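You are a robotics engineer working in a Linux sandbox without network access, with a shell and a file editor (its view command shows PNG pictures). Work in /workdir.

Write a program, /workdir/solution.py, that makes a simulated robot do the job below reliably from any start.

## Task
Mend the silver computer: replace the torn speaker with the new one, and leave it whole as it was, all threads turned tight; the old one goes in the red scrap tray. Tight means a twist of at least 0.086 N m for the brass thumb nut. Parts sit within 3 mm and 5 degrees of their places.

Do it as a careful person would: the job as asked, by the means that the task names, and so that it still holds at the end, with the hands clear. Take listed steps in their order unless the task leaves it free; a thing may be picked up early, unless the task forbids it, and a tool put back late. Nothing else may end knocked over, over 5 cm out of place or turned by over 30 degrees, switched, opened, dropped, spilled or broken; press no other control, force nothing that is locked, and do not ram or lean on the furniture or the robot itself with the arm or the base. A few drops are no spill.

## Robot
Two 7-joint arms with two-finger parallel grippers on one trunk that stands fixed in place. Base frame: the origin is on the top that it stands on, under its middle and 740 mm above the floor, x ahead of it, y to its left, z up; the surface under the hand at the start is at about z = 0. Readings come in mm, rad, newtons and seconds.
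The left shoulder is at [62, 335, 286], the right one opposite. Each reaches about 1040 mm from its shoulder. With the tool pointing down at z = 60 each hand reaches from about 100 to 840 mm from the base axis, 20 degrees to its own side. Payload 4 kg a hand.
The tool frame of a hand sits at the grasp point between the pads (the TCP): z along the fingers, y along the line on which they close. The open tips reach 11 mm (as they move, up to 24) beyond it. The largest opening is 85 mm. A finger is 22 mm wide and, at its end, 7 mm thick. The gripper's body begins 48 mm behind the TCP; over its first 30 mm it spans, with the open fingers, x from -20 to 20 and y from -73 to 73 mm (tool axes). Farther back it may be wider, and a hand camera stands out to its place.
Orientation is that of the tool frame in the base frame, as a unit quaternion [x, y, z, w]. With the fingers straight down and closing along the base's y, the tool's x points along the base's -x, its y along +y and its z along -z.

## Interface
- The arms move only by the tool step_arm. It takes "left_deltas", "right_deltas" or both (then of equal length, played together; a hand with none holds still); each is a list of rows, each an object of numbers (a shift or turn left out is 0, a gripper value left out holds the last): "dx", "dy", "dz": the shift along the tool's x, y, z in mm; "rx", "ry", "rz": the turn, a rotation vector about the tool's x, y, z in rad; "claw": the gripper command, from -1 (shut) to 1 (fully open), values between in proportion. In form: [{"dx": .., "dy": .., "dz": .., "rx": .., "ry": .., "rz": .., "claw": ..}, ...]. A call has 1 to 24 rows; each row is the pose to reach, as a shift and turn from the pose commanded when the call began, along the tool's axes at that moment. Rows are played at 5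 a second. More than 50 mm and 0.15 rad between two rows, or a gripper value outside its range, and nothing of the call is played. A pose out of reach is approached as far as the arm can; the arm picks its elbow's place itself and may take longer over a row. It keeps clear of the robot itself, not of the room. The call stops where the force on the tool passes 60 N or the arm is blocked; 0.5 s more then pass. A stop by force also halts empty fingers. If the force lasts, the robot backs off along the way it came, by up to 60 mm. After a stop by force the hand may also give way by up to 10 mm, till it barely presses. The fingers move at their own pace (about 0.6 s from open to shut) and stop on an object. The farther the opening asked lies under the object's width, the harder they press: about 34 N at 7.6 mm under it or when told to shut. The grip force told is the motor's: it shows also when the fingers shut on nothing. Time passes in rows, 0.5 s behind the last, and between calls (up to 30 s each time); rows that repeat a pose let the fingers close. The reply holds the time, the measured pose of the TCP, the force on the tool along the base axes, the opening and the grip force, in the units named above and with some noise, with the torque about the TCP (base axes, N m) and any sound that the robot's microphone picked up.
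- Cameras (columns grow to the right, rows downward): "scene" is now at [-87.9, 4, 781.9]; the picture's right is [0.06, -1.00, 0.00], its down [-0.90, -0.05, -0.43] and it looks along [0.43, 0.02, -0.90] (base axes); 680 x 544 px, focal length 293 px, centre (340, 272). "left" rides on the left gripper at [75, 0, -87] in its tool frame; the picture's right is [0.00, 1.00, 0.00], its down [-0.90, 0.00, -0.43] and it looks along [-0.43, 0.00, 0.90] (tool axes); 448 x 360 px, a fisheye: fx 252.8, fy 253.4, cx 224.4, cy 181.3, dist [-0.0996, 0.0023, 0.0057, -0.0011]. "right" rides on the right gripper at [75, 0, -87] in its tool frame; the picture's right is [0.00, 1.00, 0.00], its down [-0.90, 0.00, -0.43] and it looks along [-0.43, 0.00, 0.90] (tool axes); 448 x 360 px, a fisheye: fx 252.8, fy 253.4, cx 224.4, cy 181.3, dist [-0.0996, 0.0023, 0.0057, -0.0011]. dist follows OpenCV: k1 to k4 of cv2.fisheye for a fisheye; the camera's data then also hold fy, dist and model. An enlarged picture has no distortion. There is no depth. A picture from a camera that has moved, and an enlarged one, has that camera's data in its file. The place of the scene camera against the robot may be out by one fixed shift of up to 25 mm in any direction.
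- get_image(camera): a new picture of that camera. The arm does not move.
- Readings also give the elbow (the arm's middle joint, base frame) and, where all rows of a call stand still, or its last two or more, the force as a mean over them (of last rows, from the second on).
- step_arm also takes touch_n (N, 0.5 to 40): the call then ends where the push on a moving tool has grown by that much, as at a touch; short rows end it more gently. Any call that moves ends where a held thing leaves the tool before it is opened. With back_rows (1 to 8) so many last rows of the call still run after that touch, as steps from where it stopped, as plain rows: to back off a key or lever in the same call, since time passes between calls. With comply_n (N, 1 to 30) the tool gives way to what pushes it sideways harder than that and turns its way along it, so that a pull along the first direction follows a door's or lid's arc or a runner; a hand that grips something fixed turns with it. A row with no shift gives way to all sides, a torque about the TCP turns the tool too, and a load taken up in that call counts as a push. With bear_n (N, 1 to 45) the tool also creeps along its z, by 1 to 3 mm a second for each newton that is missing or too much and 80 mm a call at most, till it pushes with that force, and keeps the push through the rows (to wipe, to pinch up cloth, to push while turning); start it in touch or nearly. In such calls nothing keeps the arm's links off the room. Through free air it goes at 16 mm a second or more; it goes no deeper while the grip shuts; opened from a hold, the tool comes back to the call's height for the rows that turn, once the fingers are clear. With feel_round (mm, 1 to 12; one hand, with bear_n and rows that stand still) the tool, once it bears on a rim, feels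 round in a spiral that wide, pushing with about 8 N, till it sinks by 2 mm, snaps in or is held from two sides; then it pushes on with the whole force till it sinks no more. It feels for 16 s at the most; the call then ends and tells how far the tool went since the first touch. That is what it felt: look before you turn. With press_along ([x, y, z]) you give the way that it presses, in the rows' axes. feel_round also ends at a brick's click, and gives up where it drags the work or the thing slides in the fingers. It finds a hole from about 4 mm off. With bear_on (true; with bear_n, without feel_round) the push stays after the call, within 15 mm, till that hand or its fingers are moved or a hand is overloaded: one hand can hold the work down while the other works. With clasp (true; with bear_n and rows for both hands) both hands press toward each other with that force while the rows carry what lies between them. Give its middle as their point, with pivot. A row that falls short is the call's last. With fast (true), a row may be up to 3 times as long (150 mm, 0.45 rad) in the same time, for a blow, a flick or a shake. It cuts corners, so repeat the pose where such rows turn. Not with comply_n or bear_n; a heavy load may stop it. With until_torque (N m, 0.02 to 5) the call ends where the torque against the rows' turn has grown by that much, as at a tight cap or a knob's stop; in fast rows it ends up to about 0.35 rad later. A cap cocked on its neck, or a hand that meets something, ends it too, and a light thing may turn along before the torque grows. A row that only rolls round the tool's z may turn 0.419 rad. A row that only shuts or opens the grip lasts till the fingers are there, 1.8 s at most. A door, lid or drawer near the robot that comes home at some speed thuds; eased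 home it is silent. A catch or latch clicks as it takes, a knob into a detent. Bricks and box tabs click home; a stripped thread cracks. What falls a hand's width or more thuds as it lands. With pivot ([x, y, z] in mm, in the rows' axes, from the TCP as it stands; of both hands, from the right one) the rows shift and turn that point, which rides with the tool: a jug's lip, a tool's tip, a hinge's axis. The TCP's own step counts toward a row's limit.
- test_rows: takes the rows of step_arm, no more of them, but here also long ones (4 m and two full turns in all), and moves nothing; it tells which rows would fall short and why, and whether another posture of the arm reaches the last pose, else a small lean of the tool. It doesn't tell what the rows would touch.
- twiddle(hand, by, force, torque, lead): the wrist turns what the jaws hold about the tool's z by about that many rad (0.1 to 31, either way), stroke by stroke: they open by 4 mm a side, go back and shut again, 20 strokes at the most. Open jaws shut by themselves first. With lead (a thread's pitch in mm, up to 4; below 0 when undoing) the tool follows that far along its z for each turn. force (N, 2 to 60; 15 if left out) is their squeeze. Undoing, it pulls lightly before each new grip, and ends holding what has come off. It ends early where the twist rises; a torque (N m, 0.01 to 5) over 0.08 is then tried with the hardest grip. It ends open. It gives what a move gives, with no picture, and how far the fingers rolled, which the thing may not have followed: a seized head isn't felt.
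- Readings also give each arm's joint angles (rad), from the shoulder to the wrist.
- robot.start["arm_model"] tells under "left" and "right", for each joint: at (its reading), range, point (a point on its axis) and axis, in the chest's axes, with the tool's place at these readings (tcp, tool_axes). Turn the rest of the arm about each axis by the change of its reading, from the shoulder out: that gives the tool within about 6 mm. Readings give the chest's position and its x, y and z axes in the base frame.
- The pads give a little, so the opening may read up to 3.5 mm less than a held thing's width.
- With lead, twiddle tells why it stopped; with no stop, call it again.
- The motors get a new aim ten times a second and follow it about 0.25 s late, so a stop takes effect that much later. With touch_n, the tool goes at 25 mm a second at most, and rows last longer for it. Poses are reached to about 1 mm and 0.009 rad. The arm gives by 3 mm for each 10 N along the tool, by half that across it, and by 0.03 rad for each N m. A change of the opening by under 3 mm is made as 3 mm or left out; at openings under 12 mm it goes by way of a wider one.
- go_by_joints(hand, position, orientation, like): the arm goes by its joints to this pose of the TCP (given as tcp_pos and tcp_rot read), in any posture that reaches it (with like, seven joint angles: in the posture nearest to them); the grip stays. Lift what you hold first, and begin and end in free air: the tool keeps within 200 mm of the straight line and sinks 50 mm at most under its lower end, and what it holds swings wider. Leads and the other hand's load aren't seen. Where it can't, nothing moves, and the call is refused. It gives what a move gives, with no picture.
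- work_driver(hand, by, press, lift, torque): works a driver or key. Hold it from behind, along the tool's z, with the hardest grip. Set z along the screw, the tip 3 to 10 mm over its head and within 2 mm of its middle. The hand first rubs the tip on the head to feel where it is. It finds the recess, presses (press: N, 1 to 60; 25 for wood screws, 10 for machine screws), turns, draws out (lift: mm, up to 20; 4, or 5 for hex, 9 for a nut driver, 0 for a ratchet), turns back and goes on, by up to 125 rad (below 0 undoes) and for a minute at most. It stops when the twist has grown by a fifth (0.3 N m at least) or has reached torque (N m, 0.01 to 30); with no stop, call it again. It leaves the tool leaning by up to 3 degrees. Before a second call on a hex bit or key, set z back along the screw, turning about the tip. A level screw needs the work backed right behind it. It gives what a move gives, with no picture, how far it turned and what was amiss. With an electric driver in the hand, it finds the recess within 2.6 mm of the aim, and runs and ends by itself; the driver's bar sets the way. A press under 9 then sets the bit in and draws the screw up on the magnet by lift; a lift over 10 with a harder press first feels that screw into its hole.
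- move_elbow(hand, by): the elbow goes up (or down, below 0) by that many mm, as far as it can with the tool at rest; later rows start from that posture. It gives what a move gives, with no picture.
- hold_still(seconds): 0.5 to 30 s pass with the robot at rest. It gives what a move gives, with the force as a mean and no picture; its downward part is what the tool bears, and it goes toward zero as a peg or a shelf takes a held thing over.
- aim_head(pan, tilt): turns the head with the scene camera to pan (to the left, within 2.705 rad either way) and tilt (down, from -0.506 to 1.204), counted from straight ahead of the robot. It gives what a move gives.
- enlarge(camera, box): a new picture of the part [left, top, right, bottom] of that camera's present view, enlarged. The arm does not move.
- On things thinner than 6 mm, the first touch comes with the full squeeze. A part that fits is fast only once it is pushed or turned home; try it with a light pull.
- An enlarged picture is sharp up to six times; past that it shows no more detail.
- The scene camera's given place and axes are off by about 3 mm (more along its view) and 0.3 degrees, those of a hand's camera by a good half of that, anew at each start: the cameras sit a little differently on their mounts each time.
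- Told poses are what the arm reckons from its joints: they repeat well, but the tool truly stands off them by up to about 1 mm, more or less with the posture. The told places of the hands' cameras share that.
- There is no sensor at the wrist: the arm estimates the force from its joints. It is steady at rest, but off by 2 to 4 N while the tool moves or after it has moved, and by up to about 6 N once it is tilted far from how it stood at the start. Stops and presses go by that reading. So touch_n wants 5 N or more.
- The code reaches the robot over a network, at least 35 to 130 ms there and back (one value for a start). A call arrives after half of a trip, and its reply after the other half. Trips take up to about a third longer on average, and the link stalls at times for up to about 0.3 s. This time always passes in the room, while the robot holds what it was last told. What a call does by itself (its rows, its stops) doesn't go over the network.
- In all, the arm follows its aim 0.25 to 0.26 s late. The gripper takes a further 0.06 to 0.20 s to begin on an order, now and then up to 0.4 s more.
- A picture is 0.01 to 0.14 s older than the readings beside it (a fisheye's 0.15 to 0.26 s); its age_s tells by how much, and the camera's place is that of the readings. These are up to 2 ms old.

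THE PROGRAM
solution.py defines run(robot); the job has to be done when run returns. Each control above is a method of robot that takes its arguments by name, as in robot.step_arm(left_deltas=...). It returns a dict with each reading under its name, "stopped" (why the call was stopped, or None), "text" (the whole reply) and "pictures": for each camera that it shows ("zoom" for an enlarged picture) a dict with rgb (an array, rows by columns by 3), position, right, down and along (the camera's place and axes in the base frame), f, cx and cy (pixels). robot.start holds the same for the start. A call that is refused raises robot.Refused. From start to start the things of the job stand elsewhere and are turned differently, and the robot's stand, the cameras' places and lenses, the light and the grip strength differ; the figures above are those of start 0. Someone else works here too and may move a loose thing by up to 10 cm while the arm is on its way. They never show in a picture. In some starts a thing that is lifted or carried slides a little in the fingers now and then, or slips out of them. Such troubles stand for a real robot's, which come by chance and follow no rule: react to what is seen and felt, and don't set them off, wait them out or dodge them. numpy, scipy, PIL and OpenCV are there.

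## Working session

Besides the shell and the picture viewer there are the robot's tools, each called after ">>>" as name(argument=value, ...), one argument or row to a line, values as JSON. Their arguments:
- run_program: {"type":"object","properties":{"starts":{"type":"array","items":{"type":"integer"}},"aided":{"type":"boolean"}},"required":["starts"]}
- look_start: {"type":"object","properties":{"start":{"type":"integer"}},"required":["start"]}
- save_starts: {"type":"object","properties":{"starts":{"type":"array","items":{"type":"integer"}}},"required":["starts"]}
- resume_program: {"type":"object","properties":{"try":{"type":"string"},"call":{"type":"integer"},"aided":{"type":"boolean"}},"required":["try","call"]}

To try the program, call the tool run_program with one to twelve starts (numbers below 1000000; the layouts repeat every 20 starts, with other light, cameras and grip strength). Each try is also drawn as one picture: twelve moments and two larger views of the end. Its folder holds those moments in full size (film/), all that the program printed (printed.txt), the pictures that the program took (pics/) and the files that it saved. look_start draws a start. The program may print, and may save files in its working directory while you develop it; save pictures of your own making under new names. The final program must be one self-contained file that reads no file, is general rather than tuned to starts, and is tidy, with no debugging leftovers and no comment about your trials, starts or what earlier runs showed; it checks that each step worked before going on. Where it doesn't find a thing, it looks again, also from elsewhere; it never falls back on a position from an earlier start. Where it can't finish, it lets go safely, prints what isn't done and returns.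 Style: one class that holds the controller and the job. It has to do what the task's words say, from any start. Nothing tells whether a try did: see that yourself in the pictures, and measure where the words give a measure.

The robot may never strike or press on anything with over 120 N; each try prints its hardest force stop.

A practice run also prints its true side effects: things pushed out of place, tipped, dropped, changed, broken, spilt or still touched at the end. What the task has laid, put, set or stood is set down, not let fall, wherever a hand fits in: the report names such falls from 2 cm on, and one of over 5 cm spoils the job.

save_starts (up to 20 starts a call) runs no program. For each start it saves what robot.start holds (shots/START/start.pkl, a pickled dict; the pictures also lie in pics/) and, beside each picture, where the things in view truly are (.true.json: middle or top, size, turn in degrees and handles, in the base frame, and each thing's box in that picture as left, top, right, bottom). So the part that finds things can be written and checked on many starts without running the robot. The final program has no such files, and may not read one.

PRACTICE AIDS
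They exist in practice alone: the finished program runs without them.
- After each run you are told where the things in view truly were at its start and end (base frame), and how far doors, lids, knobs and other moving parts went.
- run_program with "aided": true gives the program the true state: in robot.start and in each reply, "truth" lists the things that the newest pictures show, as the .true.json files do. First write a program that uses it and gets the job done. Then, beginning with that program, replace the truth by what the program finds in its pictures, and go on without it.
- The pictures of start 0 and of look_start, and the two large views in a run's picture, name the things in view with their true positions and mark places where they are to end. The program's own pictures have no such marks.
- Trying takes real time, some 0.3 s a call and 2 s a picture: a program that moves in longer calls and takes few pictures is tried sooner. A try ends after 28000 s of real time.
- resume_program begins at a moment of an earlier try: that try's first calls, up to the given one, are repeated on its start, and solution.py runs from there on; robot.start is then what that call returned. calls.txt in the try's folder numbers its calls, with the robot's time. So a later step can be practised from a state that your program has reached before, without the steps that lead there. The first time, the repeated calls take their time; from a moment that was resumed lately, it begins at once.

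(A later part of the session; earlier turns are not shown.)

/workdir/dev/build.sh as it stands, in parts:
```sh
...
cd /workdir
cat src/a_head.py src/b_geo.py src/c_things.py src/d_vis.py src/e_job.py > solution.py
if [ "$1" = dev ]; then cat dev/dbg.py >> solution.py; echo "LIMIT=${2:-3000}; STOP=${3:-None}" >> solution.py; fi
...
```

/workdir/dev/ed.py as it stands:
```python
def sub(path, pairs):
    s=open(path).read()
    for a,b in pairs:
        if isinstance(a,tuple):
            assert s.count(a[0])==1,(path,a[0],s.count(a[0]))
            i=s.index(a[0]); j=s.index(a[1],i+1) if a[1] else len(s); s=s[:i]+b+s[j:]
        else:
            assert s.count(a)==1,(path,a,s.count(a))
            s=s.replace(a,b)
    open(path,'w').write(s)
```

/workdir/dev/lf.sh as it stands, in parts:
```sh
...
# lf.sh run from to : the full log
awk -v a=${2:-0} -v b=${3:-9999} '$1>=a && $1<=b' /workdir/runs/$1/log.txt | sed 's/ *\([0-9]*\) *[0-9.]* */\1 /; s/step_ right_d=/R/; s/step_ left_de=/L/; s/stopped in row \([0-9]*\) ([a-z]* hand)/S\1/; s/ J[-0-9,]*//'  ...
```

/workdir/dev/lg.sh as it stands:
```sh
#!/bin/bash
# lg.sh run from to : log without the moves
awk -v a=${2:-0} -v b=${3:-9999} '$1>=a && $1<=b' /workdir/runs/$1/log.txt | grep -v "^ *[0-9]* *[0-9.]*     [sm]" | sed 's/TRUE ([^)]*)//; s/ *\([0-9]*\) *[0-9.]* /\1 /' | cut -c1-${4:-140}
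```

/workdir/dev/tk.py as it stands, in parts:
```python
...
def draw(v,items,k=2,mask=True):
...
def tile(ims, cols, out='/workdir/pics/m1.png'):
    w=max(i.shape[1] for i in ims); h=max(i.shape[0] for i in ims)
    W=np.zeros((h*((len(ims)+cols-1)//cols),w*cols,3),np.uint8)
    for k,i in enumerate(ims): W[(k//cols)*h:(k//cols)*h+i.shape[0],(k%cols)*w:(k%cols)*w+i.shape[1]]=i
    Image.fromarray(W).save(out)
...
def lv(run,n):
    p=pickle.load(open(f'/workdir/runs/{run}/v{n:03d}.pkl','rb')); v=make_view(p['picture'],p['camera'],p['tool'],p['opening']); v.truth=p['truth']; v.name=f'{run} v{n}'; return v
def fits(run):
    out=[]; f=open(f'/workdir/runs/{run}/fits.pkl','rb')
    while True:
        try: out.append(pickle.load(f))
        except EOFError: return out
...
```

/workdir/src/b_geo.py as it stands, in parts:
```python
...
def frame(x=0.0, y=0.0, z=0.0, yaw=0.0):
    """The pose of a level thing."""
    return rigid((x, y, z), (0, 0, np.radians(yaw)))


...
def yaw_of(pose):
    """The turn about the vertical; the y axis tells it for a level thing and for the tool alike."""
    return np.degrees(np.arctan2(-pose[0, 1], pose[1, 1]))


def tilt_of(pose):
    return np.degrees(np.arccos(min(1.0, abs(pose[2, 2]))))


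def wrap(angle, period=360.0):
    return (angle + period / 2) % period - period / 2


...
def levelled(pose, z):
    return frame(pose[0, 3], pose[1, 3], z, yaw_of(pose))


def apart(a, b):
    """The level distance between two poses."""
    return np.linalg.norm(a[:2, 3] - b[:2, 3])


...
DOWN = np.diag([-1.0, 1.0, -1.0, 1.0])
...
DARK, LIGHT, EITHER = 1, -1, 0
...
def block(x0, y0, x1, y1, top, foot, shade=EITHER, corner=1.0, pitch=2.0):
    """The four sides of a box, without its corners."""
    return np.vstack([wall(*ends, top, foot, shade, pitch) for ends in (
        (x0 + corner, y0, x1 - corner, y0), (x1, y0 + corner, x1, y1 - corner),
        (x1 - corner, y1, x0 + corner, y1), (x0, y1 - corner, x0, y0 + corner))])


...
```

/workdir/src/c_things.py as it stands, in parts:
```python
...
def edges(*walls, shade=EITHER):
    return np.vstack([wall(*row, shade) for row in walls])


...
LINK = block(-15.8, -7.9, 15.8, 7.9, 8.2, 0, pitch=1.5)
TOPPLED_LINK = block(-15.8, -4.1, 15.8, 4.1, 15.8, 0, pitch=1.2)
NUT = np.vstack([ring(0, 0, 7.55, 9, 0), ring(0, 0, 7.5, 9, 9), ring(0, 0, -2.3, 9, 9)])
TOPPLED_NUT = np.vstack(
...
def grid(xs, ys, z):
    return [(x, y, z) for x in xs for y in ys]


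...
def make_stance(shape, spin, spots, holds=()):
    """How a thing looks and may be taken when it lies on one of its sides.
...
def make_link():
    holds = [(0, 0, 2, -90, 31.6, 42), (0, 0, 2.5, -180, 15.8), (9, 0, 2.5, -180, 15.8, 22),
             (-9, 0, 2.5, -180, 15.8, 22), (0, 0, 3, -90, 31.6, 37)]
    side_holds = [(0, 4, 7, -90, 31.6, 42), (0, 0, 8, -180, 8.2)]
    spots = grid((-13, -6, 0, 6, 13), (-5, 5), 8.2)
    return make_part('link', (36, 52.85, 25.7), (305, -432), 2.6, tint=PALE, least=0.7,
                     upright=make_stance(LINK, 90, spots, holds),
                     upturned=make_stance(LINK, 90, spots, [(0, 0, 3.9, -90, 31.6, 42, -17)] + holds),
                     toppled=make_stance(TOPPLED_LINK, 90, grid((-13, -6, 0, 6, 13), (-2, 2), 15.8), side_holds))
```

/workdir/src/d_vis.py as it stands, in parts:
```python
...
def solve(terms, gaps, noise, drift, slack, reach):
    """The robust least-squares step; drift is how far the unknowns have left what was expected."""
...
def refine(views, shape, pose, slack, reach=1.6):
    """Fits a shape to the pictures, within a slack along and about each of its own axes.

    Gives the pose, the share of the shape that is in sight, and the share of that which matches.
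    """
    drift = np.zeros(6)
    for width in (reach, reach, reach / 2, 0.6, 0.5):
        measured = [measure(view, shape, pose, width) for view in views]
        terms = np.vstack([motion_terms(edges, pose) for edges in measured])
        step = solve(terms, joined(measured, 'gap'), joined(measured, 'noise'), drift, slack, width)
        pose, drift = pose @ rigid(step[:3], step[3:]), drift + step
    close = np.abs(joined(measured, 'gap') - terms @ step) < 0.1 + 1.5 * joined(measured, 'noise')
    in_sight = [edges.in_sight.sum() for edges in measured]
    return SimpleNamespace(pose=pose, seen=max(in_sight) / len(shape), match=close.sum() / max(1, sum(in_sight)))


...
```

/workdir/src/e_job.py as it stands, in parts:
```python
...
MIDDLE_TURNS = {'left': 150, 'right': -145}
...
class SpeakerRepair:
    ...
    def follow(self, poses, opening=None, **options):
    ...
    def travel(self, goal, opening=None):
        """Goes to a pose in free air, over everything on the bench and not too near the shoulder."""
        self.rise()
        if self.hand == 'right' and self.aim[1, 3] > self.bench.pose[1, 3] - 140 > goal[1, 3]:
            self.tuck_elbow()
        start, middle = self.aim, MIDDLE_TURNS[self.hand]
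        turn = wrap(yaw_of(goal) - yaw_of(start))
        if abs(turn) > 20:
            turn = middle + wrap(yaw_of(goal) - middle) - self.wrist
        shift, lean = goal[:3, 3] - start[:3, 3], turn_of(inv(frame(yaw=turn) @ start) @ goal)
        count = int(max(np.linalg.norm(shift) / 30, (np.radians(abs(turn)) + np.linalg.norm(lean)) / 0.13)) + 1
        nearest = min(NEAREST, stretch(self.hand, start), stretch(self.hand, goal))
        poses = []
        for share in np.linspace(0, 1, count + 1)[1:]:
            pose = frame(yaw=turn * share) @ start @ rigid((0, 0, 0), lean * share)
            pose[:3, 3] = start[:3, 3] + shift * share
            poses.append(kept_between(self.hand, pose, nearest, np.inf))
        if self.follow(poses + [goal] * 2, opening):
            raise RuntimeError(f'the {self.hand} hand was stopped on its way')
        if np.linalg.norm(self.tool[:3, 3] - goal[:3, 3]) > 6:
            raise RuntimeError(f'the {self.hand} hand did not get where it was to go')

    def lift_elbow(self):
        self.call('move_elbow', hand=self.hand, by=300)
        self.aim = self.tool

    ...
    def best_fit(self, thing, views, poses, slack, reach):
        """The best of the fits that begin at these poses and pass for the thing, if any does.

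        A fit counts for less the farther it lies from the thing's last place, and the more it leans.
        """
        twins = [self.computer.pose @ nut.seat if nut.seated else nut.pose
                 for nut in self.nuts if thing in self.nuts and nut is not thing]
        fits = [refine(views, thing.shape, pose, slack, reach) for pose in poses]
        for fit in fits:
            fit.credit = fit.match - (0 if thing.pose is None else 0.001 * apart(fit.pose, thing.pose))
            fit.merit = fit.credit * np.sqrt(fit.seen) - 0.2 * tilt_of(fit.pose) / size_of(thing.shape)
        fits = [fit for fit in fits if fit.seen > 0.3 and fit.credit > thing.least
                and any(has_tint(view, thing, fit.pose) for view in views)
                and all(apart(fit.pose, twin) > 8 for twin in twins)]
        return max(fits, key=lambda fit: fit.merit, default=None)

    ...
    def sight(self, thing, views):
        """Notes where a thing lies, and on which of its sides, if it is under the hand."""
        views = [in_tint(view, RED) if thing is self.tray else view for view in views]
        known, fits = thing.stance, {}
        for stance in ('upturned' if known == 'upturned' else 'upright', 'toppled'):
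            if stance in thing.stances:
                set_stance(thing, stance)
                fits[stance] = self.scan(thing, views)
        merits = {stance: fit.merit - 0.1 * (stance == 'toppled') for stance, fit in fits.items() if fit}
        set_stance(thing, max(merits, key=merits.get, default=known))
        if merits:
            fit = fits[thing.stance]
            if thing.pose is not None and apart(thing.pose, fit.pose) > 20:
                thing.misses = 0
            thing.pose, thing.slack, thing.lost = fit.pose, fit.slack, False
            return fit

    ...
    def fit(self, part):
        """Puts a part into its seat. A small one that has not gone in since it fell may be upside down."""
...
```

```bash
cd /workdir && dev/lg.sh 023_start46 0 95 150 | grep -v cpu; echo; dev/lg.sh 023_start44 20 130 150 | grep -v cpu
```

```text
0 ===== survey real 0
8 v1 sight computer NOT FOUND  tilt 0 ERR -25.0 0.0 0.0 0.0
12 v3 sight computer (253.7,131.5,-4.3 y-0.4 t0.0) seen 1.00 match 0.67  tilt 0 ERR 2.7 1.5 -4.3 -0.4
14 v4 spot computer (252.0,131.4,-3.1 y-0.3 t0.1) seen 0.95 match 0.77  tilt 0 ERR 1.0 1.4 -3.1 -0.3
17 v5 spot computer (253.6,130.6,-3.0 y-0.3 t0.1) seen 0.92 match 0.82  tilt 0 ERR 2.6 0.6 -3.0 -0.3
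19 v6 spot computer (253.2,131.6,-0.7 y-0.4 t0.1) seen 0.87 match 0.77  tilt 0 ERR 2.2 1.6 -0.7 -0.4
19 ===== seek scrap tray new speaker real 38
26 v8 sight scrap tray (435.3,-140.3,11.6 y-0.3 t0.0) seen 0.97 match 1.00  tilt 0 ERR -0.7 0.7 3.6 -0.3
26 v8 sight new speaker (198.1,-132.3,11.0 y17.9 t0.3) seen 1.00 match 0.95  tilt 0 ERR 0.1 1.8 3.0 -1.1
26 ===== take_off link real 51
28 v9 spot computer (251.7,130.6,-0.0 y-0.3 t0.0) seen 0.57 match 0.87  tilt 0 ERR 0.7 0.6 -0.0 -0.3
30   lower gap 0.4 off [0.6 0.6]
35 !!!!! RuntimeError('the link slipped out of the fingers')
39 v11 sight link TOPPLED (469.7,-255.0,17.4 y0.0 t3.4) seen 1.00 match 0.88  tilt 90 ERR -69.4 -59.2 5.4 0.0
39   hold right (0.0,4.0,30.5 y-90.0 t0.0) 31.6 misses 0
41 v12 spot link TOPPLED NOT FOUND  tilt 90 ERR -69.4 -59.2 5.4 0.0
41 !!!!! RuntimeError('the link is not where it was')
45 v14 sight link TOPPLED (439.8,-261.2,-1.8 y-0.5 t12.5) seen 1.00 match 0.87  tilt 90 ERR -99.1 -66.1 -13.9 -0.5
45   hold right (0.0,4.0,30.5 y-90.0 t0.0) 31.6 misses 0
47 v15 spot link TOPPLED (439.9,-260.1,0.1 y-0.7 t15.9) seen 1.00 match 0.83  tilt 90 ERR -99.1 -65.2 -12.1 -0.7
49   lower gap 18.4 off [ 0.6 -0.1]
49 !!!!! RuntimeError('the fingers met something on the way to the link')
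54 v17 sight link TOPPLED (421.4,-254.3,19.4 y-0.2 t4.0) seen 1.00 match 0.87  tilt 90 ERR -117.5 -58.5 7.4 -0.2
54   hold right (0.0,0.0,32.5 y-180.0 t0.0) 8.2 misses 1
56 v18 spot link TOPPLED NOT FOUND  tilt 90 ERR -117.5 -58.5 7.4 -0.2
56 !!!!! RuntimeError('the link is not where it was')
60 v20 sight link TOPPLED (511.8,-155.7,-5.8 y-89.0 t3.5) seen 1.00 match 0.86  tilt 90 ERR -27.3 40.1 -17.8 -89.0
60   hold right (0.0,4.0,30.5 y-90.0 t0.0) 31.6 misses 0
62 v21 spot link TOPPLED NOT FOUND  tilt 90 ERR -27.3 40.1 -17.8 -89.0
62 !!!!! RuntimeError('the link is not where it was')
66 v23 sight link (558.6,-2.7,21.9 y-81.7 t17.5) seen 1.00 match 0.90  tilt 90 ERR 19.9 192.1 9.7 -81.7
66   hold right (0.0,0.0,25.5 y-90.0 t0.0) 31.6 misses 0
68 v24 spot link NOT FOUND  tilt 90 ERR 19.9 192.1 9.7 -81.7
68 !!!!! RuntimeError('the link is not where it was')
72 v26 sight link (585.8,138.4,30.8 y-97.2 t0.6) seen 1.00 match 0.90  tilt 90 ERR 46.9 334.4 18.8 82.8
72   hold right (0.0,0.0,25.5 y-90.0 t0.0) 31.6 misses 0
73 !!!!! RuntimeError('the right hand did not get where it was to go')
74 !!!!! RuntimeError('the right hand did not get where it was to go')
78 v28 sight link TOPPLED (429.5,171.0,35.2 y-92.5 t0.6) seen 1.00 match 0.90  tilt 90 ERR -109.4 367.0 23.2 87.5
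78   hold right (0.0,4.0,30.5 y-90.0 t0.0) 31.6 misses 0
80 v29 spot link TOPPLED (436.0,173.9,36.5 y-90.6 t2.8) seen 1.00 match 0.92  tilt 90 ERR -102.8 369.8 24.5 89.4
82   lower gap -0.2 off [ 0.5 -0.1]
84 !!!!! RuntimeError('the fingers did not close on the link')
89 v31 sight link TOPPLED (420.5,216.6,17.2 y-90.0 t3.2) seen 1.00 match 0.88  tilt 90 ERR -118.2 412.6 5.2 -90.0
89   hold right (0.0,4.0,30.5 y-90.0 t0.0) 31.6 misses 0
91 v32 spot link TOPPLED NOT FOUND  tilt 90 ERR -118.2 412.6 5.2 -90.0
91 !!!!! RuntimeError('the link is not where it was')
95 v34 sight link TOPPLED (420.7,175.1,17.0 y-90.1 t0.3) seen 1.00 match 0.93  tilt 90 ERR -118.3 371.1 5.0 89.9
95   hold right (0.0,4.0,30.5 y-90.0 t0.0) 31.6 misses 0

22 v6 sight scrap tray (384.9,-88.9,13.5 y0.2 t0.0) seen 0.97 match 0.99  tilt 0 ERR -1.1 2.1 5.5 0.2
22 v6 sight new speaker (153.2,-97.0,11.0 y15.9 t0.2) seen 1.00 match 0.94  tilt 0 ERR 0.2 1.0 3.0 -0.1
22 ===== take_off link real 43
24 v7 spot computer (200.7,181.3,-0.2 y0.1 t0.0) seen 0.57 match 0.88  tilt 0 ERR -0.3 1.3 -0.2 0.1
26   lower gap 0.3 off [ 0.4 -0. ]
31 v8 load link (507.1,-251.4,47.9 y0.4 t1.6) seen 0.69 match 1.00  tilt 0 ERR 0.0 -0.3 -0.1 0.4
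31       in hand [-0.5  0.   0.1] [ 0.  -1.7 -0.1]
33   lower gap -0.3 off [ 0.3 -0.1]
36 v9 spot link (508.1,-248.5,0.2 y0.3 t0.0) seen 1.00 match 1.00  tilt 0 ERR -0.9 0.5 0.2 0.3
36 ===== take_off guard real 75
38 v10 spot computer (201.2,181.1,-0.2 y-0.0 t0.0) seen 0.86 match 0.56  tilt 0 ERR 0.2 1.1 -0.2 -0.0
40   lower gap -0.5 off [ 0.5 -0.1]
49 v11 load guard (537.6,-183.7,48.5 y0.1 t1.4) seen 0.64 match 0.97  tilt 0 ERR -0.4 0.4 1.5 0.1
49       in hand [-0.7  0.  -0.1] [ 0.  -1.4  0.1]
51   lower gap 2.0 off [-0.2 -0.5]
54 v12 spot guard NOT FOUND  tilt 0 ERR 0.3 0.4 0.0 0.1
54 !!!!! RuntimeError('the guard is not where it was')
58 v14 sight guard (537.5,-180.9,3.4 y0.2 t0.5) seen 1.00 match 0.97  tilt 0 ERR 0.5 2.2 3.4 0.2
58   hold right (0.0,20.2,25.8 y-90.0 t0.0) 56.8 misses 0
60 v15 spot guard (537.2,-181.0,3.5 y0.3 t0.2) seen 1.00 match 0.80  tilt 0 ERR 0.2 2.0 3.5 0.3
62   lower gap 0.4 off [ 0.4 -0.8]
64 !!!!! RuntimeError('the fingers did not close on the guard')
69 v17 sight guard (551.7,-179.7,3.5 y0.3 t0.1) seen 1.00 match 1.00  tilt 0 ERR -0.4 2.3 3.5 0.3
69   hold right (0.0,0.0,26.5 y-90.0 t0.0) 56.8 misses 1
71 v18 spot guard (551.4,-180.0,3.7 y0.4 t0.2) seen 1.00 match 0.88  tilt 0 ERR -0.6 2.0 3.7 0.4
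73   lower gap 0.3 off [0.6 0.4]
75 !!!!! RuntimeError('the fingers did not close on the guard')
80 v20 sight guard (564.1,-179.1,4.3 y1.5 t0.4) seen 1.00 match 1.00  tilt 0 ERR 0.0 1.9 4.3 0.5
80   hold right (0.0,-25.0,26.5 y-90.0 t0.0) 56.8 misses 2
82 v21 spot guard (563.9,-179.1,3.6 y1.6 t0.7) seen 1.00 match 0.96  tilt 0 ERR -0.1 2.0 3.6 0.6
84   lower gap -0.2 off [ 0.7 -0.3]
86 !!!!! RuntimeError('the fingers did not close on the guard')
91 v23 sight guard (554.9,-171.9,3.3 y-1.7 t0.2) seen 1.00 match 0.98  tilt 0 ERR -0.1 2.1 3.3 0.3
91   hold right (0.0,28.0,27.5 y-90.0 t0.0) 56.8 misses 3
93 v24 spot guard (554.7,-171.9,3.5 y-1.6 t0.2) seen 1.00 match 0.82  tilt 0 ERR -0.3 2.1 3.5 0.4
95   lower gap -0.4 off [0.2 0. ]
97 !!!!! RuntimeError('the fingers did not close on the guard')
102 v26 sight guard (550.5,-172.2,3.4 y-1.6 t0.6) seen 1.00 match 0.97  tilt 0 ERR -0.6 1.8 3.4 0.4
102   hold right (0.0,20.2,25.8 y-90.0 t0.0) 56.8 misses 4
104 v27 spot guard (550.3,-172.9,3.4 y-1.6 t0.7) seen 1.00 match 0.83  tilt 0 ERR -0.8 1.1 3.4 0.4
106   lower gap -0.1 off [ 0.1 -0.1]
108 !!!!! RuntimeError('the fingers did not close on the guard')
113 v29 sight guard (571.9,-172.7,3.4 y-1.7 t0.3) seen 1.00 match 0.99  tilt 0 ERR -0.1 1.3 3.4 0.3
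113   hold right (0.0,20.2,25.8 y-90.0 t0.0) 56.8 misses 0
115 v30 spot guard (571.7,-172.9,3.5 y-1.8 t0.3) seen 1.00 match 0.87  tilt 0 ERR -0.2 1.1 3.5 0.2
117   lower gap 0.0 off [0.1 0.6]
119 !!!!! RuntimeError('the fingers did not close on the guard')
124 v32 sight guard (570.1,-173.3,2.5 y-0.6 t1.0) seen 1.00 match 0.97  tilt 0 ERR 0.1 1.8 2.5 0.4
124   hold right (0.0,0.0,26.5 y-90.0 t0.0) 56.8 misses 1
126 v33 spot guard (569.6,-173.3,3.2 y-0.5 t0.6) seen 1.00 match 0.95  tilt 0 ERR -0.4 1.7 3.2 0.5
128   lower gap 0.0 off [0.3 0.1]
130 !!!!! RuntimeError('the fingers did not close on the guard')
```

```bash
cd /workdir && dev/lg.sh 023_start44 0 21 150 | grep -v cpu; for r in runs/022_*; do echo $r $(grep -E "sight (scrap|new|guard|link|brack|torn)" $r/log.txt | sed -E 's/.*sight ([a-z]+).*match ([0-9.]+).*ERR [-0-9.]+ [-0-9.]+ ([-0-9.]+).*/\1:\2:\3/'); done; for r in runs/022_*; do echo $r $(grep -E "spot guard" $r/log.txt | sed -E 's/.*spot ([a-z]+).*match ([0-9.]+).*ERR [-0-9.]+ [-0-9.]+ ([-0-9.]+).*/\1:\2:\3/'); done
cat > dev/t10.py <<'EOF'
exec(open('/workdir/dev/tk.py').read())
run='023_start46'
F={f['n']:f for f in fits(run) if f['kind']=='sight'}
ims=[]
for n in (11,14,20,23,28,34):
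    f=F[n]; v=lv(run,n); sh=TOPPLED_LINK if f['stance']=='toppled' else LINK
    ims.append(draw(v,[(sh,f['fit']['pose']),(TOPPLED_LINK,frame(539,-196,0,0))],k=1.5,mask=False))
tile(ims,3)
print([t for t in lv(run,11).truth if 'link' in t['name']])
EOF
rm -f pics/m1.png; python3 dev/t10.py
```

```text
0 ===== survey real 0
8 v1 sight computer (202.1,183.6,-0.1 y0.1 t0.0) seen 0.97 match 0.76  tilt 0 ERR 1.1 3.6 -0.1 0.1
10 v2 spot computer (202.7,183.8,-3.8 y0.1 t0.1) seen 0.94 match 0.76  tilt 0 ERR 1.7 3.8 -3.8 0.1
13 v3 spot computer (200.0,179.7,-4.0 y0.2 t0.1) seen 0.90 match 0.81  tilt 0 ERR -1.0 -0.3 -4.0 0.2
15 v4 spot computer (201.3,182.0,-0.3 y0.1 t0.0) seen 0.81 match 0.77  tilt 0 ERR 0.3 2.0 -0.3 0.1
15 ===== seek scrap tray new speaker real 30
runs/022_start21 scrap:0.99:2.3 new:0.89:1.7
runs/022_start22 scrap:0.92:2.3 new:0.81:-0.4 guard:1.00:-0.3 torn:0.76:-0.8
runs/022_start23 scrap:0.99:-0.8 new:0.89:-1.9
runs/022_start24 scrap:0.91:0.7 new:0.86:-1.2
runs/022_start25 scrap:0.96:0.7 new:0.94:-1.3
runs/022_start27 scrap:0.92:1.0 new:0.81:-2.1 link:0.92:0.4 link:0.93:0.9 link:0.97:-0.1 link:0.83:-0.5 link:0.91:0.1 link:0.83:-0.9 bracket:0.62:-20.0 bracket:0.67:0.3 new:0.71:-1.8 new:0.74:-1.2
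runs/022_start30 scrap:0.90:1.4 new:0.90:-0.7 link:0.84:0.1
runs/022_start32 scrap:0.91:1.1 new:0.70:0.0 link:1.00:-1.1
runs/022_start35 scrap:0.90:-0.0 new:0.92:-1.5
runs/022_start37 scrap:0.88:0.4 new:0.84:-1.1
runs/022_start21 guard:0.89:0.2 guard:0.95:0.2 guard:0.83:0.8 guard:0.75:1.4
runs/022_start22 guard:0.93:0.0 guard:0.91:0.1 guard:0.93:0.1 guard:0.79:0.5 guard:0.80:1.2
runs/022_start23 guard:0.92:-0.0 guard:0.84:-0.0 guard:0.78:0.7 guard:0.82:0.4
runs/022_start24 guard:0.99:-0.0 guard:0.87:0.1 guard:0.91:-0.1 guard:0.92:0.0
runs/022_start25 guard:0.96:-0.1 guard:0.87:-0.1 guard:0.86:-0.1 guard:0.85:0.3
runs/022_start27 guard:0.89:-0.0 guard:0.86:0.0 guard:0.88:0.3 guard:0.97:0.2
runs/022_start30 guard:0.84:0.2 guard:0.87:0.3 guard:0.81:0.8 guard:0.80:0.8
runs/022_start32 guard:0.97:-0.0 guard:0.89:0.0 guard:0.84:-0.6 guard:0.95:-0.4
runs/022_start35 guard:0.89:0.1 guard:0.96:-0.1 guard:0.87:-0.2 guard:0.87:0.1
runs/022_start37 guard:0.93:-0.1 guard:0.81:-0.1 guard:0.82:-0.0 guard:0.84:0.1
[{'name': 'white speaker link', 'centre': [539.0, -196.0, 16.0], 'size': [16.0, 32.0, 8.0], 'yaw': -90.0, 'tilt': 90, 'foot_top_z': [0.0, 32.0]}]
```

View /workdir/pics/m1.png

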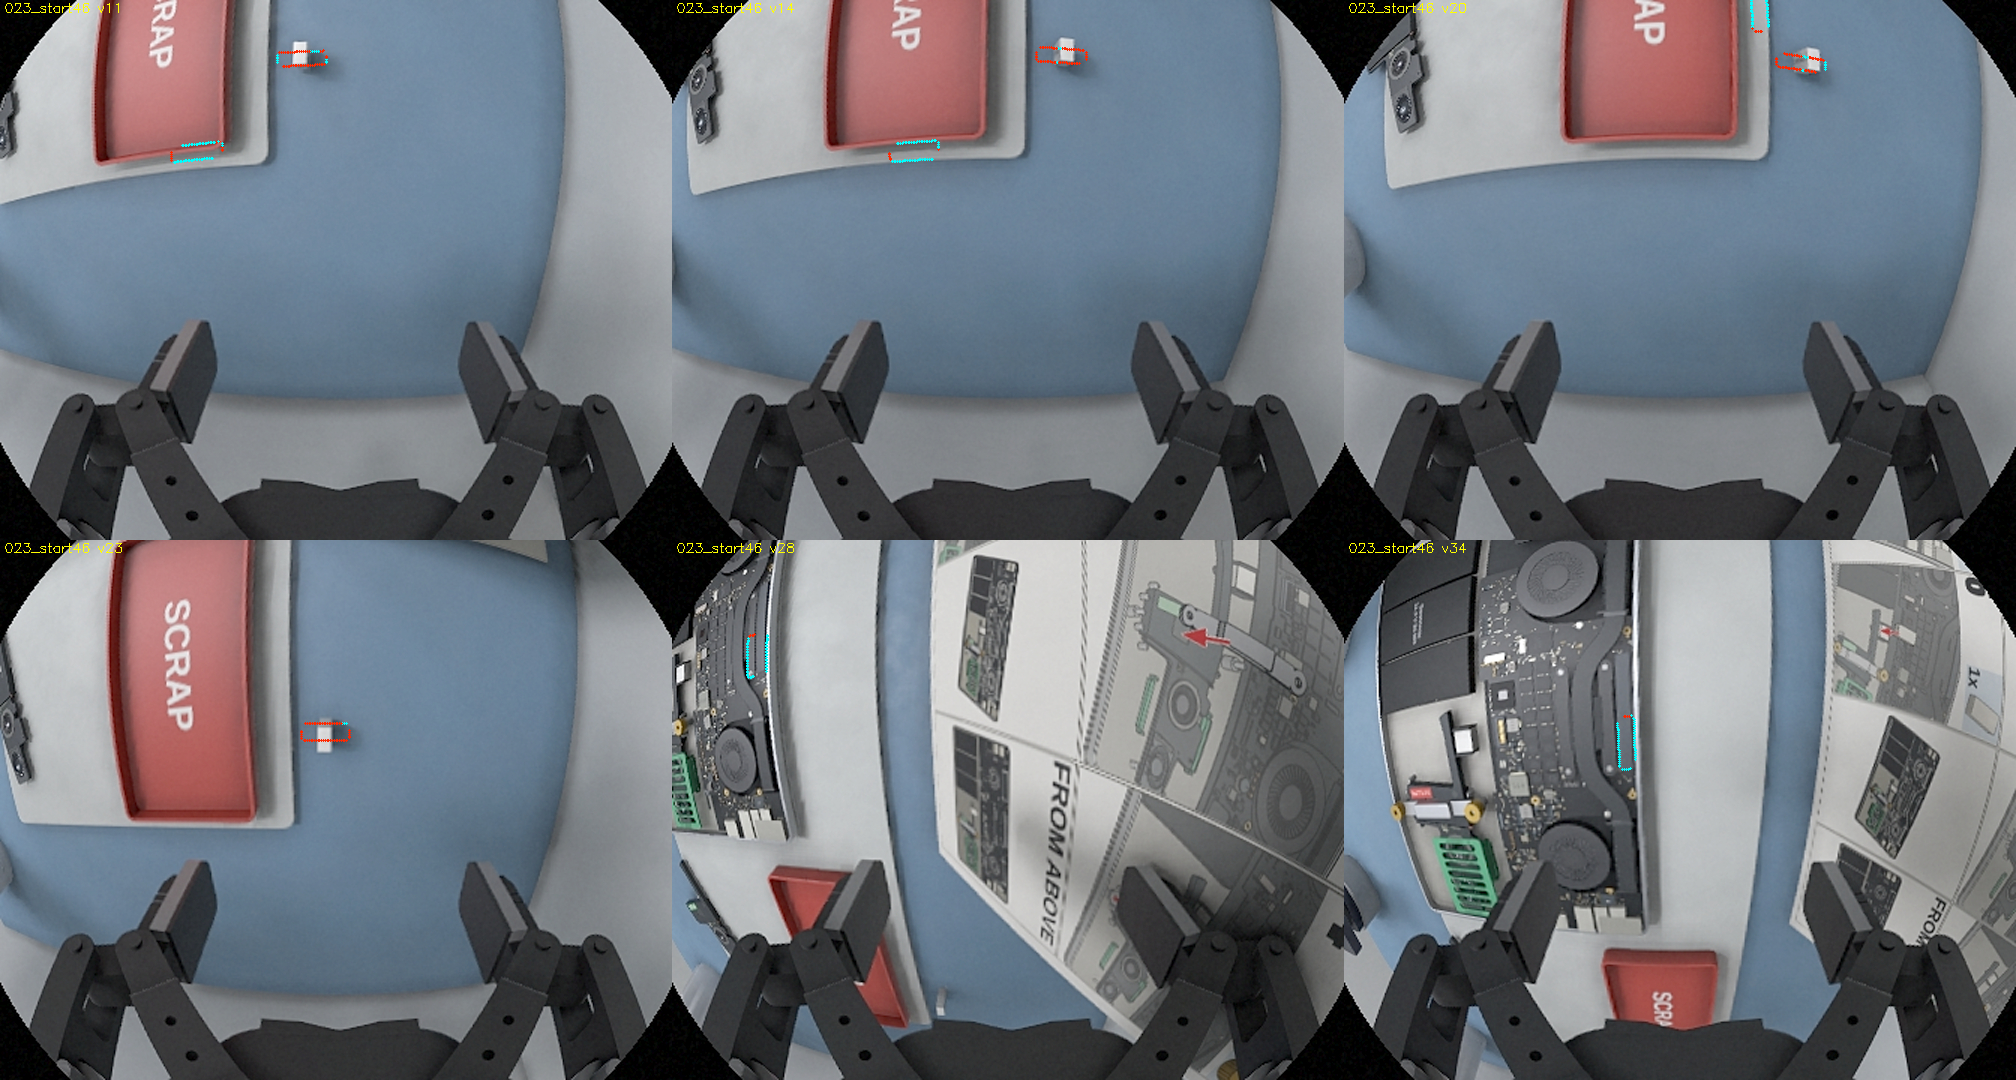

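```bash
cd /workdir && for r in 44 46 52; do echo == $r; n=$(grep -n "turn far" runs/023_start$r/log.txt | head -1 | awk '{print $2}'); dev/lg.sh 023_start$r $n 9999 150 | grep -v cpu | head -32; done
```

```text
== 44
209 v44 spot far thumb nut (453.0,-247.7,0.0 y0.1 t0.0) seen 1.00 match 0.99  tilt 0 ERR 0.0 0.3 0.0 -0.0
209 ===== turn far thumb nut real 582
209   hold right (-0.0,5.2,27.3 y-90.0 t17.0) 14.5 misses 0
211 v45 spot far thumb nut UPTURNED (453.0,-247.8,0.1 y0.1 t0.0) seen 1.00 match 1.00  tilt 0 ERR -0.0 0.2 0.1 -0.0
213   lower gap -0.6 off [-0.4  0.1]
220   lower gap 0.0 off [ 0.2 -0.1]
227 !!!!! RuntimeError('the right hand was stopped on its way')
230 !!!!! RuntimeError('the right hand was stopped on its way')
233 !!!!! RuntimeError('the right hand was stopped on its way')
236 !!!!! RuntimeError('the right hand was stopped on its way')
239 !!!!! RuntimeError('the right hand was stopped on its way')
242 !!!!! RuntimeError('the right hand was stopped on its way')
245 !!!!! RuntimeError('the right hand was stopped on its way')
248 !!!!! RuntimeError('the right hand was stopped on its way')
251 !!!!! RuntimeError('the right hand was stopped on its way')
254 !!!!! RuntimeError('the right hand was stopped on its way')
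257 !!!!! RuntimeError('the right hand was stopped on its way')
260 !!!!! RuntimeError('the right hand was stopped on its way')
260 ===== turn link real 684
260   hold right (-0.0,6.9,26.4 y-90.0 t17.0) 31.6 misses 0
261 !!!!! RuntimeError('the right hand was stopped on its way')
262 !!!!! RuntimeError('the right hand was stopped on its way')
263 !!!!! RuntimeError('the right hand was stopped on its way')
264 !!!!! RuntimeError('the right hand was stopped on its way')
265 !!!!! RuntimeError('the right hand was stopped on its way')
266 !!!!! RuntimeError('the right hand was stopped on its way')
267 !!!!! RuntimeError('the right hand was stopped on its way')
268 !!!!! RuntimeError('the right hand was stopped on its way')
269 !!!!! RuntimeError('the right hand was stopped on its way')
270 !!!!! RuntimeError('the right hand was stopped on its way')
271 !!!!! RuntimeError('the right hand was stopped on its way')
272 !!!!! RuntimeError('the right hand was stopped on its way')
== 46
192 v49 spot far thumb nut (500.0,-301.8,0.0 y-0.5 t0.0) seen 1.00 match 1.00  tilt 0 ERR -0.0 -0.8 0.0 -0.0
192 ===== turn far thumb nut real 561
192   hold right (-0.0,5.2,27.3 y-90.0 t17.0) 14.5 misses 0
194 v50 spot far thumb nut UPTURNED (499.8,-301.2,0.1 y-0.5 t0.0) seen 1.00 match 1.00  tilt 0 ERR -0.2 -0.2 0.1 -0.0
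196   lower gap -0.1 off [0.1 0.2]
203   lower gap -0.1 off [-0.2 -0.1]
210 !!!!! RuntimeError('the right hand was stopped on its way')
213 !!!!! RuntimeError('the right hand was stopped on its way')
216 !!!!! RuntimeError('the right hand was stopped on its way')
219 !!!!! RuntimeError('the right hand was stopped on its way')
222 !!!!! RuntimeError('the right hand was stopped on its way')
225 !!!!! RuntimeError('the right hand was stopped on its way')
228 !!!!! RuntimeError('the right hand was stopped on its way')
231 !!!!! RuntimeError('the right hand was stopped on its way')
234 !!!!! RuntimeError('the right hand was stopped on its way')
237 !!!!! RuntimeError('the right hand was stopped on its way')
240 !!!!! RuntimeError('the right hand was stopped on its way')
243 !!!!! RuntimeError('the right hand was stopped on its way')
243 ===== turn link real 659
246 !!!!! RuntimeError('the right hand did not get where it was to go')
249 !!!!! RuntimeError('the right hand did not get where it was to go')
250 !!!!! RuntimeError('the right hand did not get where it was to go')
251 !!!!! RuntimeError('the right hand did not get where it was to go')
254 !!!!! RuntimeError('the right hand did not get where it was to go')
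255 !!!!! RuntimeError('the right hand did not get where it was to go')
256 !!!!! RuntimeError('the right hand did not get where it was to go')
259 !!!!! RuntimeError('the right hand did not get where it was to go')
262 !!!!! RuntimeError('the right hand did not get where it was to go')
265 !!!!! RuntimeError('the right hand did not get where it was to go')
266 !!!!! RuntimeError('the right hand did not get where it was to go')
267 !!!!! RuntimeError('the right hand did not get where it was to go')
267 ===== fit far thumb nut real 681
== 52
100 v15 spot far thumb nut (452.3,-299.1,0.0 y0.0 t0.0) seen 1.00 match 1.00  tilt 0 ERR -0.7 0.9 0.0 0.0
100 ===== turn far thumb nut real 281
100   hold right (-0.0,5.2,27.3 y-90.0 t17.0) 14.5 misses 0
102 v16 spot far thumb nut UPTURNED (452.2,-299.1,0.1 y0.0 t0.0) seen 1.00 match 1.00  tilt 0 ERR -0.8 0.9 0.1 0.0
104   lower gap -0.3 off [ 0.2 -0. ]
109 !!!!! Refused('row 1 steps farther than a row can; nothing moved')
110 !!!!! RuntimeError('the right hand was stopped on its way')
111 !!!!! RuntimeError('the right hand was stopped on its way')
112 !!!!! RuntimeError('the right hand was stopped on its way')
113 !!!!! RuntimeError('the right hand did not get where it was to go')
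114 !!!!! RuntimeError('the right hand was stopped on its way')
115 !!!!! RuntimeError('the right hand was stopped on its way')
116 !!!!! RuntimeError('the right hand was stopped on its way')
117 !!!!! RuntimeError('the right hand was stopped on its way')
118 !!!!! RuntimeError('the right hand was stopped on its way')
119 !!!!! RuntimeError('the right hand was stopped on its way')
120 !!!!! RuntimeError('the right hand did not get where it was to go')
120 ===== turn link real 318
120   hold right (-0.0,6.9,26.4 y-90.0 t17.0) 31.6 misses 0
122 !!!!! Refused('row 1 steps farther than a row can; nothing moved')
123 !!!!! RuntimeError('the right hand was stopped on its way')
124 !!!!! RuntimeError('the right hand was stopped on its way')
125 !!!!! RuntimeError('the right hand was stopped on its way')
126 !!!!! RuntimeError('the right hand was stopped on its way')
128 v17 load far thumb nut UPTURNED (477.6,-261.3,143.1 y-0.2 t16.7) seen 1.00 match 0.00  tilt 90 ERR 95.6 -92.6 128.4 -0.0
128       in hand [-0.   0.  -0.2] [ 0. -0.  0.]
130 v18 load far thumb nut UPTURNED (548.4,-340.7,142.7 y-0.2 t16.0) seen 1.00 match 0.23  tilt 90 ERR 166.4 -171.9 128.0 -0.0
130       in hand [-0.   0.  -0.2] [ 0. -0.  0.]
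130 v18 sight link UPTURNED (507.2,-300.3,0.2 y-0.2 t8.9) seen 1.00 match 1.00  tilt 0 ERR -0.8 0.4 0.2 -0.2
130   hold right (-0.0,6.9,26.4 y-90.0 t17.0) 31.6 misses 0
131 !!!!! RuntimeError('the right hand was stopped on its way')
133 v19 load far thumb nut UPTURNED (477.3,-260.3,142.7 y0.3 t17.1) seen 1.00 match 0.01  tilt 90 ERR 95.3 -91.6 128.0 0.0
```

```bash
cd /workdir && f(){ awk -v a=$2 -v b=$3 '$1>=a && $1<=b' runs/$1/log.txt | sed 's/ *\([0-9]*\) *[0-9.]* */\1 /; s/step_ right_d=/R/; s/stopped in row \([0-9]*\) ([a-z]* hand)/S\1/' | cut -c1-260; }; f 023_start52 103 111; echo; f 023_start44 213 228; ls runs/016* -d; cat dev/ik.py 2>/dev/null | head -50; ls dev
```

```text
103 R7 touch_n=8 (452.2,-294.1,39.2 y-90.1 t17.2) F [-0.4, 0.7, 1.1] o 24.2 sw-52 ey-25 J59,58,67,114,-49,49,122 
104 R8 touch_n=6 (452.4,-293.9,27.2 y-90.1 t17.2) F [-0.2, -0.9, 0.6] o 24.2 sw-51 ey-25 J58,59,66,115,-51,47,123 
104 lower gap -0.3 off [ 0.2 -0. ]
105 R1 (452.4,-293.9,27.3 y-90.1 t17.2) F [-0.2, -0.9, 0.7] o 14.0 sw-51 ey-25 J58,59,66,115,-51,47,123 
106 R6 touch_n=25 (452.1,-293.8,35.6 y-90.1 t17.2) F [-0.6, 0.3, 1.2] o 14.0 sw-51 ey-26 J59,58,67,114,-50,48,122 
107 R8 touch_n=15 (452.0,-293.7,73.4 y-90.1 t17.2) F [1.3, 0.9, 0.6] o 14.0 sw-53 ey-29 J61,55,72,114,-45,52,120 
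108 R22 (367.2,-211.5,73.4 y-167.3 t20.3) F [-0.6, 0.3, -0.1] o 14.0 sw35 ey-414 J-17,39,-60,145,-77,-40,64 right hand out of reach, approached as far as the arm can: row 16 (row 16: joint 4 at its end (1 is at the shoulder); short by 3.0 mm and 0.035 rad)
109 !!!!! Refused('row 1 steps farther than a row can; nothing moved')
110 R19 (364.6,-206.4,70.2 y-167.9 t20.1) F [-1.3, 1.1, 1.7] o 14.0 sw44 ey-433 J-19,45,-68,145,-79,-50,63 right hand out of reach, approached as far as the arm can: row 1 (row 1: joint 4 at its end (1 is at the shoulder); short by 5.0 mm and 0.052 rad)|the ri
110 !!!!! RuntimeError('the right hand was stopped on its way')
111 R19 (364.7,-201.9,73.6 y-166.4 t21.1) F [0.8, 0.7, -0.3] o 14.0 sw43 ey-425 J-17,44,-67,145,-78,-48,63 right hand out of reach, approached as far as the arm can: row 1 (row 1: joint 4 at its end (1 is at the shoulder); short by 5.0 mm and 0.052 rad)|the ri
111 !!!!! RuntimeError('the right hand was stopped on its way')

213 R8 touch_n=6 (452.6,-242.5,26.8 y-89.7 t17.0) F [1.4, 0.0, 0.0] o 23.9 sw-37 ey-54 J57,52,51,111,-34,41,100 
213 lower gap -0.6 off [-0.4  0.1]
214 R1 (452.5,-242.4,27.8 y-89.7 t17.0) F [1.7, -0.2, -0.6] o 14.0 sw-37 ey-54 J57,52,51,111,-34,41,100 
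215 R6 touch_n=25 (452.8,-242.3,36.0 y-89.7 t17.0) F [-0.2, -1.7, -1.8] o 14.0 sw-37 ey-56 J58,51,52,111,-33,43,100 
216 R8 touch_n=15 (452.8,-242.3,72.9 y-89.7 t17.0) F [0.6, 0.0, -3.0] o 14.0 sw-37 ey-66 J59,47,55,110,-28,47,98 
217 R22 (332.0,-126.7,73.0 y160.5 t35.8) F [1.3, -1.9, -2.6] o 14.0 sw-32 ey-44 J105,44,52,138,-156,-7,73 
218 R12 (276.5,-72.2,73.4 y110.2 t59.7) F [0.0, -1.0, -2.7] o 14.0 sw-15 ey36 J87,61,19,90,-162,-81,29 
219 R7 touch_n=8 (276.9,-73.5,42.1 y110.2 t59.9) F [0.4, -0.7, -1.6] o 14.0 sw-12 ey46 J85,64,14,89,-160,-80,24 
220 R11 touch_n=6 (277.0,-73.3,29.8 y110.2 t59.9) F [0.0, -1.6, 0.1] o 14.0 sw-11 ey50 J84,65,14,89,-160,-79,24 S11: TOUCH now lies on the row's line, as far along as the tool got
220 lower gap 0.0 off [ 0.2 -0.1]
221 R1 (276.9,-73.0,30.7 y110.3 t59.9) F [0.1, -0.8, -1.0] o 14.0 sw-11 ey50 J84,65,14,89,-160,-79,24 
222 R1 (276.9,-73.0,30.7 y110.3 t59.9) F [0.1, -0.7, -0.9] o 23.9 sw-11 ey50 J84,65,14,89,-160,-79,24 
223 R9 touch_n=15 (276.9,-73.0,73.0 y110.3 t59.8) F [-0.1, -2.0, -2.4] o 23.9 sw-10 ey32 J84,60,13,90,-159,-82,25 
224 R22 (255.1,-58.4,144.1 y-132.6 t15.8) F [0.2, -1.5, 0.0] o 85.1 sw10 ey-301 J22,14,-40,135,-147,-23,138 
225 R10 (247.2,-52.8,170.2 y-90.2 t0.1) F [1.7, -2.0, 0.5] o 85.1 sw49 ey-327 J3,42,-83,117,-133,-66,163 
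227 R6 (293.9,-99.7,170.8 y-89.7 t0.5) F [1.2, 0.0, 0.6] o 85.1 sw60 ey-391 J-9,50,-92,118,-127,-74,166 the right forearm leant on something, up to 32 N|stops so far: 1|S5: the arm was blocked (forearm on something outside); the commanded pose is now the measu
227 !!!!! RuntimeError('the right hand was stopped on its way')
228 R5 (247.9,-53.4,169.9 y-90.4 t0.1) F [2.4, -0.7, -0.5] o 85.1 sw57 ey-328 J3,48,-89,117,-129,-72,157 the right forearm leant on something, up to 12 N|stops so far: 1
runs/016_start0
runs/016_start1
runs/016_start2
runs/016_start3
an.py
ba.pkl
ba.py
build.sh
dbg.py
e1.py
e10.py
e11.py
e12.py
e13.py
e14.py
e2.py
e3.py
e4.py
e5.py
e6.py
e7.py
e8.py
e9.py
ed.py
exp.sh
ins.py
lay.py
lf.sh
lg.sh
lib.py
mont.py
spec0.py
t1.py
t10.py
t2.py
t3.py
t4.py
t5.py
t6.py
t7.py
t8.py
t9.py
tk.py
v1.py
v2.py
v3.py
v4.py
v5.py
```

```bash
cd /workdir && python3 - <<'EOF'
exec(open('dev/ed.py').read())
sub('src/c_things.py',[
("TOPPLED_LINK = block(-15.8, -4.1, 15.8, 4.1, 15.8, 0, pitch=1.2)\n",
"""TOPPLED_LINK, UPENDED_LINK = (np.vstack([block(-half, -4.1, half, 4.1, top, 0, pitch=1.2),
                                         block(-half, -4.1, half, 4.1, top, top, LIGHT, pitch=1.2)])
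                              for half, top in ((15.8, 15.8), (7.9, 31.6)))
"""),
("""    side_holds = [(0, 4, 7, -90, 31.6, 42), (0, 0, 8, -180, 8.2)]
""","""    side_holds = [(0, 4, 7, -90, 31.6, 42), (0, 0, 8, -180, 8.2)]
    end_holds = [(0, 4, 7, -90, 15.8), (0, 0, 10, -180, 8.2), (0, 0, 18, -90, 15.8)]
"""),
("""grid((-13, -6, 0, 6, 13), (-2, 2), 15.8), side_holds))""",
"""grid((-13, -6, 0, 6, 13), (-2, 2), 15.8), side_holds),
                     upended=make_stance(UPENDED_LINK, 90, grid((-5, 0, 5), (-2, 2), 31.6), end_holds))"""),
])
sub('src/d_vis.py',[
("""    Gives the pose, the share of the shape that is in sight, and the share of that which matches.
""","""    Gives the pose, the share of the shape that is in sight, and the share of that which matches:
    in all, and among the edges of the direction that matches worst.
"""),
("""    in_sight = [edges.in_sight.sum() for edges in measured]
    return SimpleNamespace(pose=pose, seen=max(in_sight) / len(shape), match=close.sum() / max(1, sum(in_sight)))
""","""    matched = np.vstack([shape[edges.found, 4:6] for edges in measured])[close]
    shown = np.vstack([shape[edges.in_sight, 4:6] for edges in measured])
    shares = np.linalg.solve(shown.T @ shown + 2 * np.eye(2), matched.T @ matched + np.eye(2))
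    return SimpleNamespace(pose=pose, seen=max(edges.in_sight.mean() for edges in measured),
                           match=len(matched) / max(1, len(shown)), worst=np.linalg.eigvals(shares).real.min())
"""),
])
sub('src/e_job.py',[
("""            fit.credit = fit.match - (0 if thing.pose is None else 0.001 * apart(fit.pose, thing.pose))
""","""            fit.credit = min(fit.match, fit.worst + 0.3) - 0.001 * (thing in self.parts and apart(fit.pose, thing.pose))
"""),
("""        for stance in ('upturned' if known == 'upturned' else 'upright', 'toppled'):
""","""        for stance in ('upturned' if known == 'upturned' else 'upright', 'toppled', 'upended'):
"""),
("""        merits = {stance: fit.merit - 0.1 * (stance == 'toppled') for stance, fit in fits.items() if fit}
""","""        merits = {stance: fit.merit - 0.1 * (stance in ('toppled', 'upended')) for stance, fit in fits.items() if fit}
"""),
("""        start, middle = self.aim, MIDDLE_TURNS[self.hand]
        turn = wrap(yaw_of(goal) - yaw_of(start))
""","""        if max(tilt_of(self.aim), tilt_of(goal)) > 25 and abs(wrap(yaw_of(goal) - yaw_of(self.aim))) > 20:
            for pose in (self.aim, goal):
                self.travel(levelled(pose, pose[2, 3]) @ DOWN)
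        start, middle = self.aim, MIDDLE_TURNS[self.hand]
        turn = wrap(yaw_of(goal) - yaw_of(start))
"""),
('''        """Goes to a pose in free air, over everything on the bench and not too near the shoulder."""
''','''        """Goes to a pose in free air, over everything on the bench and not too near the shoulder.

        A tool that leans far stands upright to turn, or the wrist would fold over.
        """
'''),
("""        if self.follow(poses + [goal] * 2, opening):
            raise""","""        if self.follow(poses + [goal] * 2, opening):
            self.lift_elbow()
            raise"""),
])
EOF
grep -n "thing.pose is None\|pose=None" src/*.py
```

```text
src/c_things.py:89:    thing = SimpleNamespace(name=name, tint=tint, least=least, stances=stances, pose=None, lost=True, slack=LYING)
src/e_job.py:282:        yaw = 0.0 if thing.pose is None or thing.spin == 0 else yaw_of(thing.pose)
```

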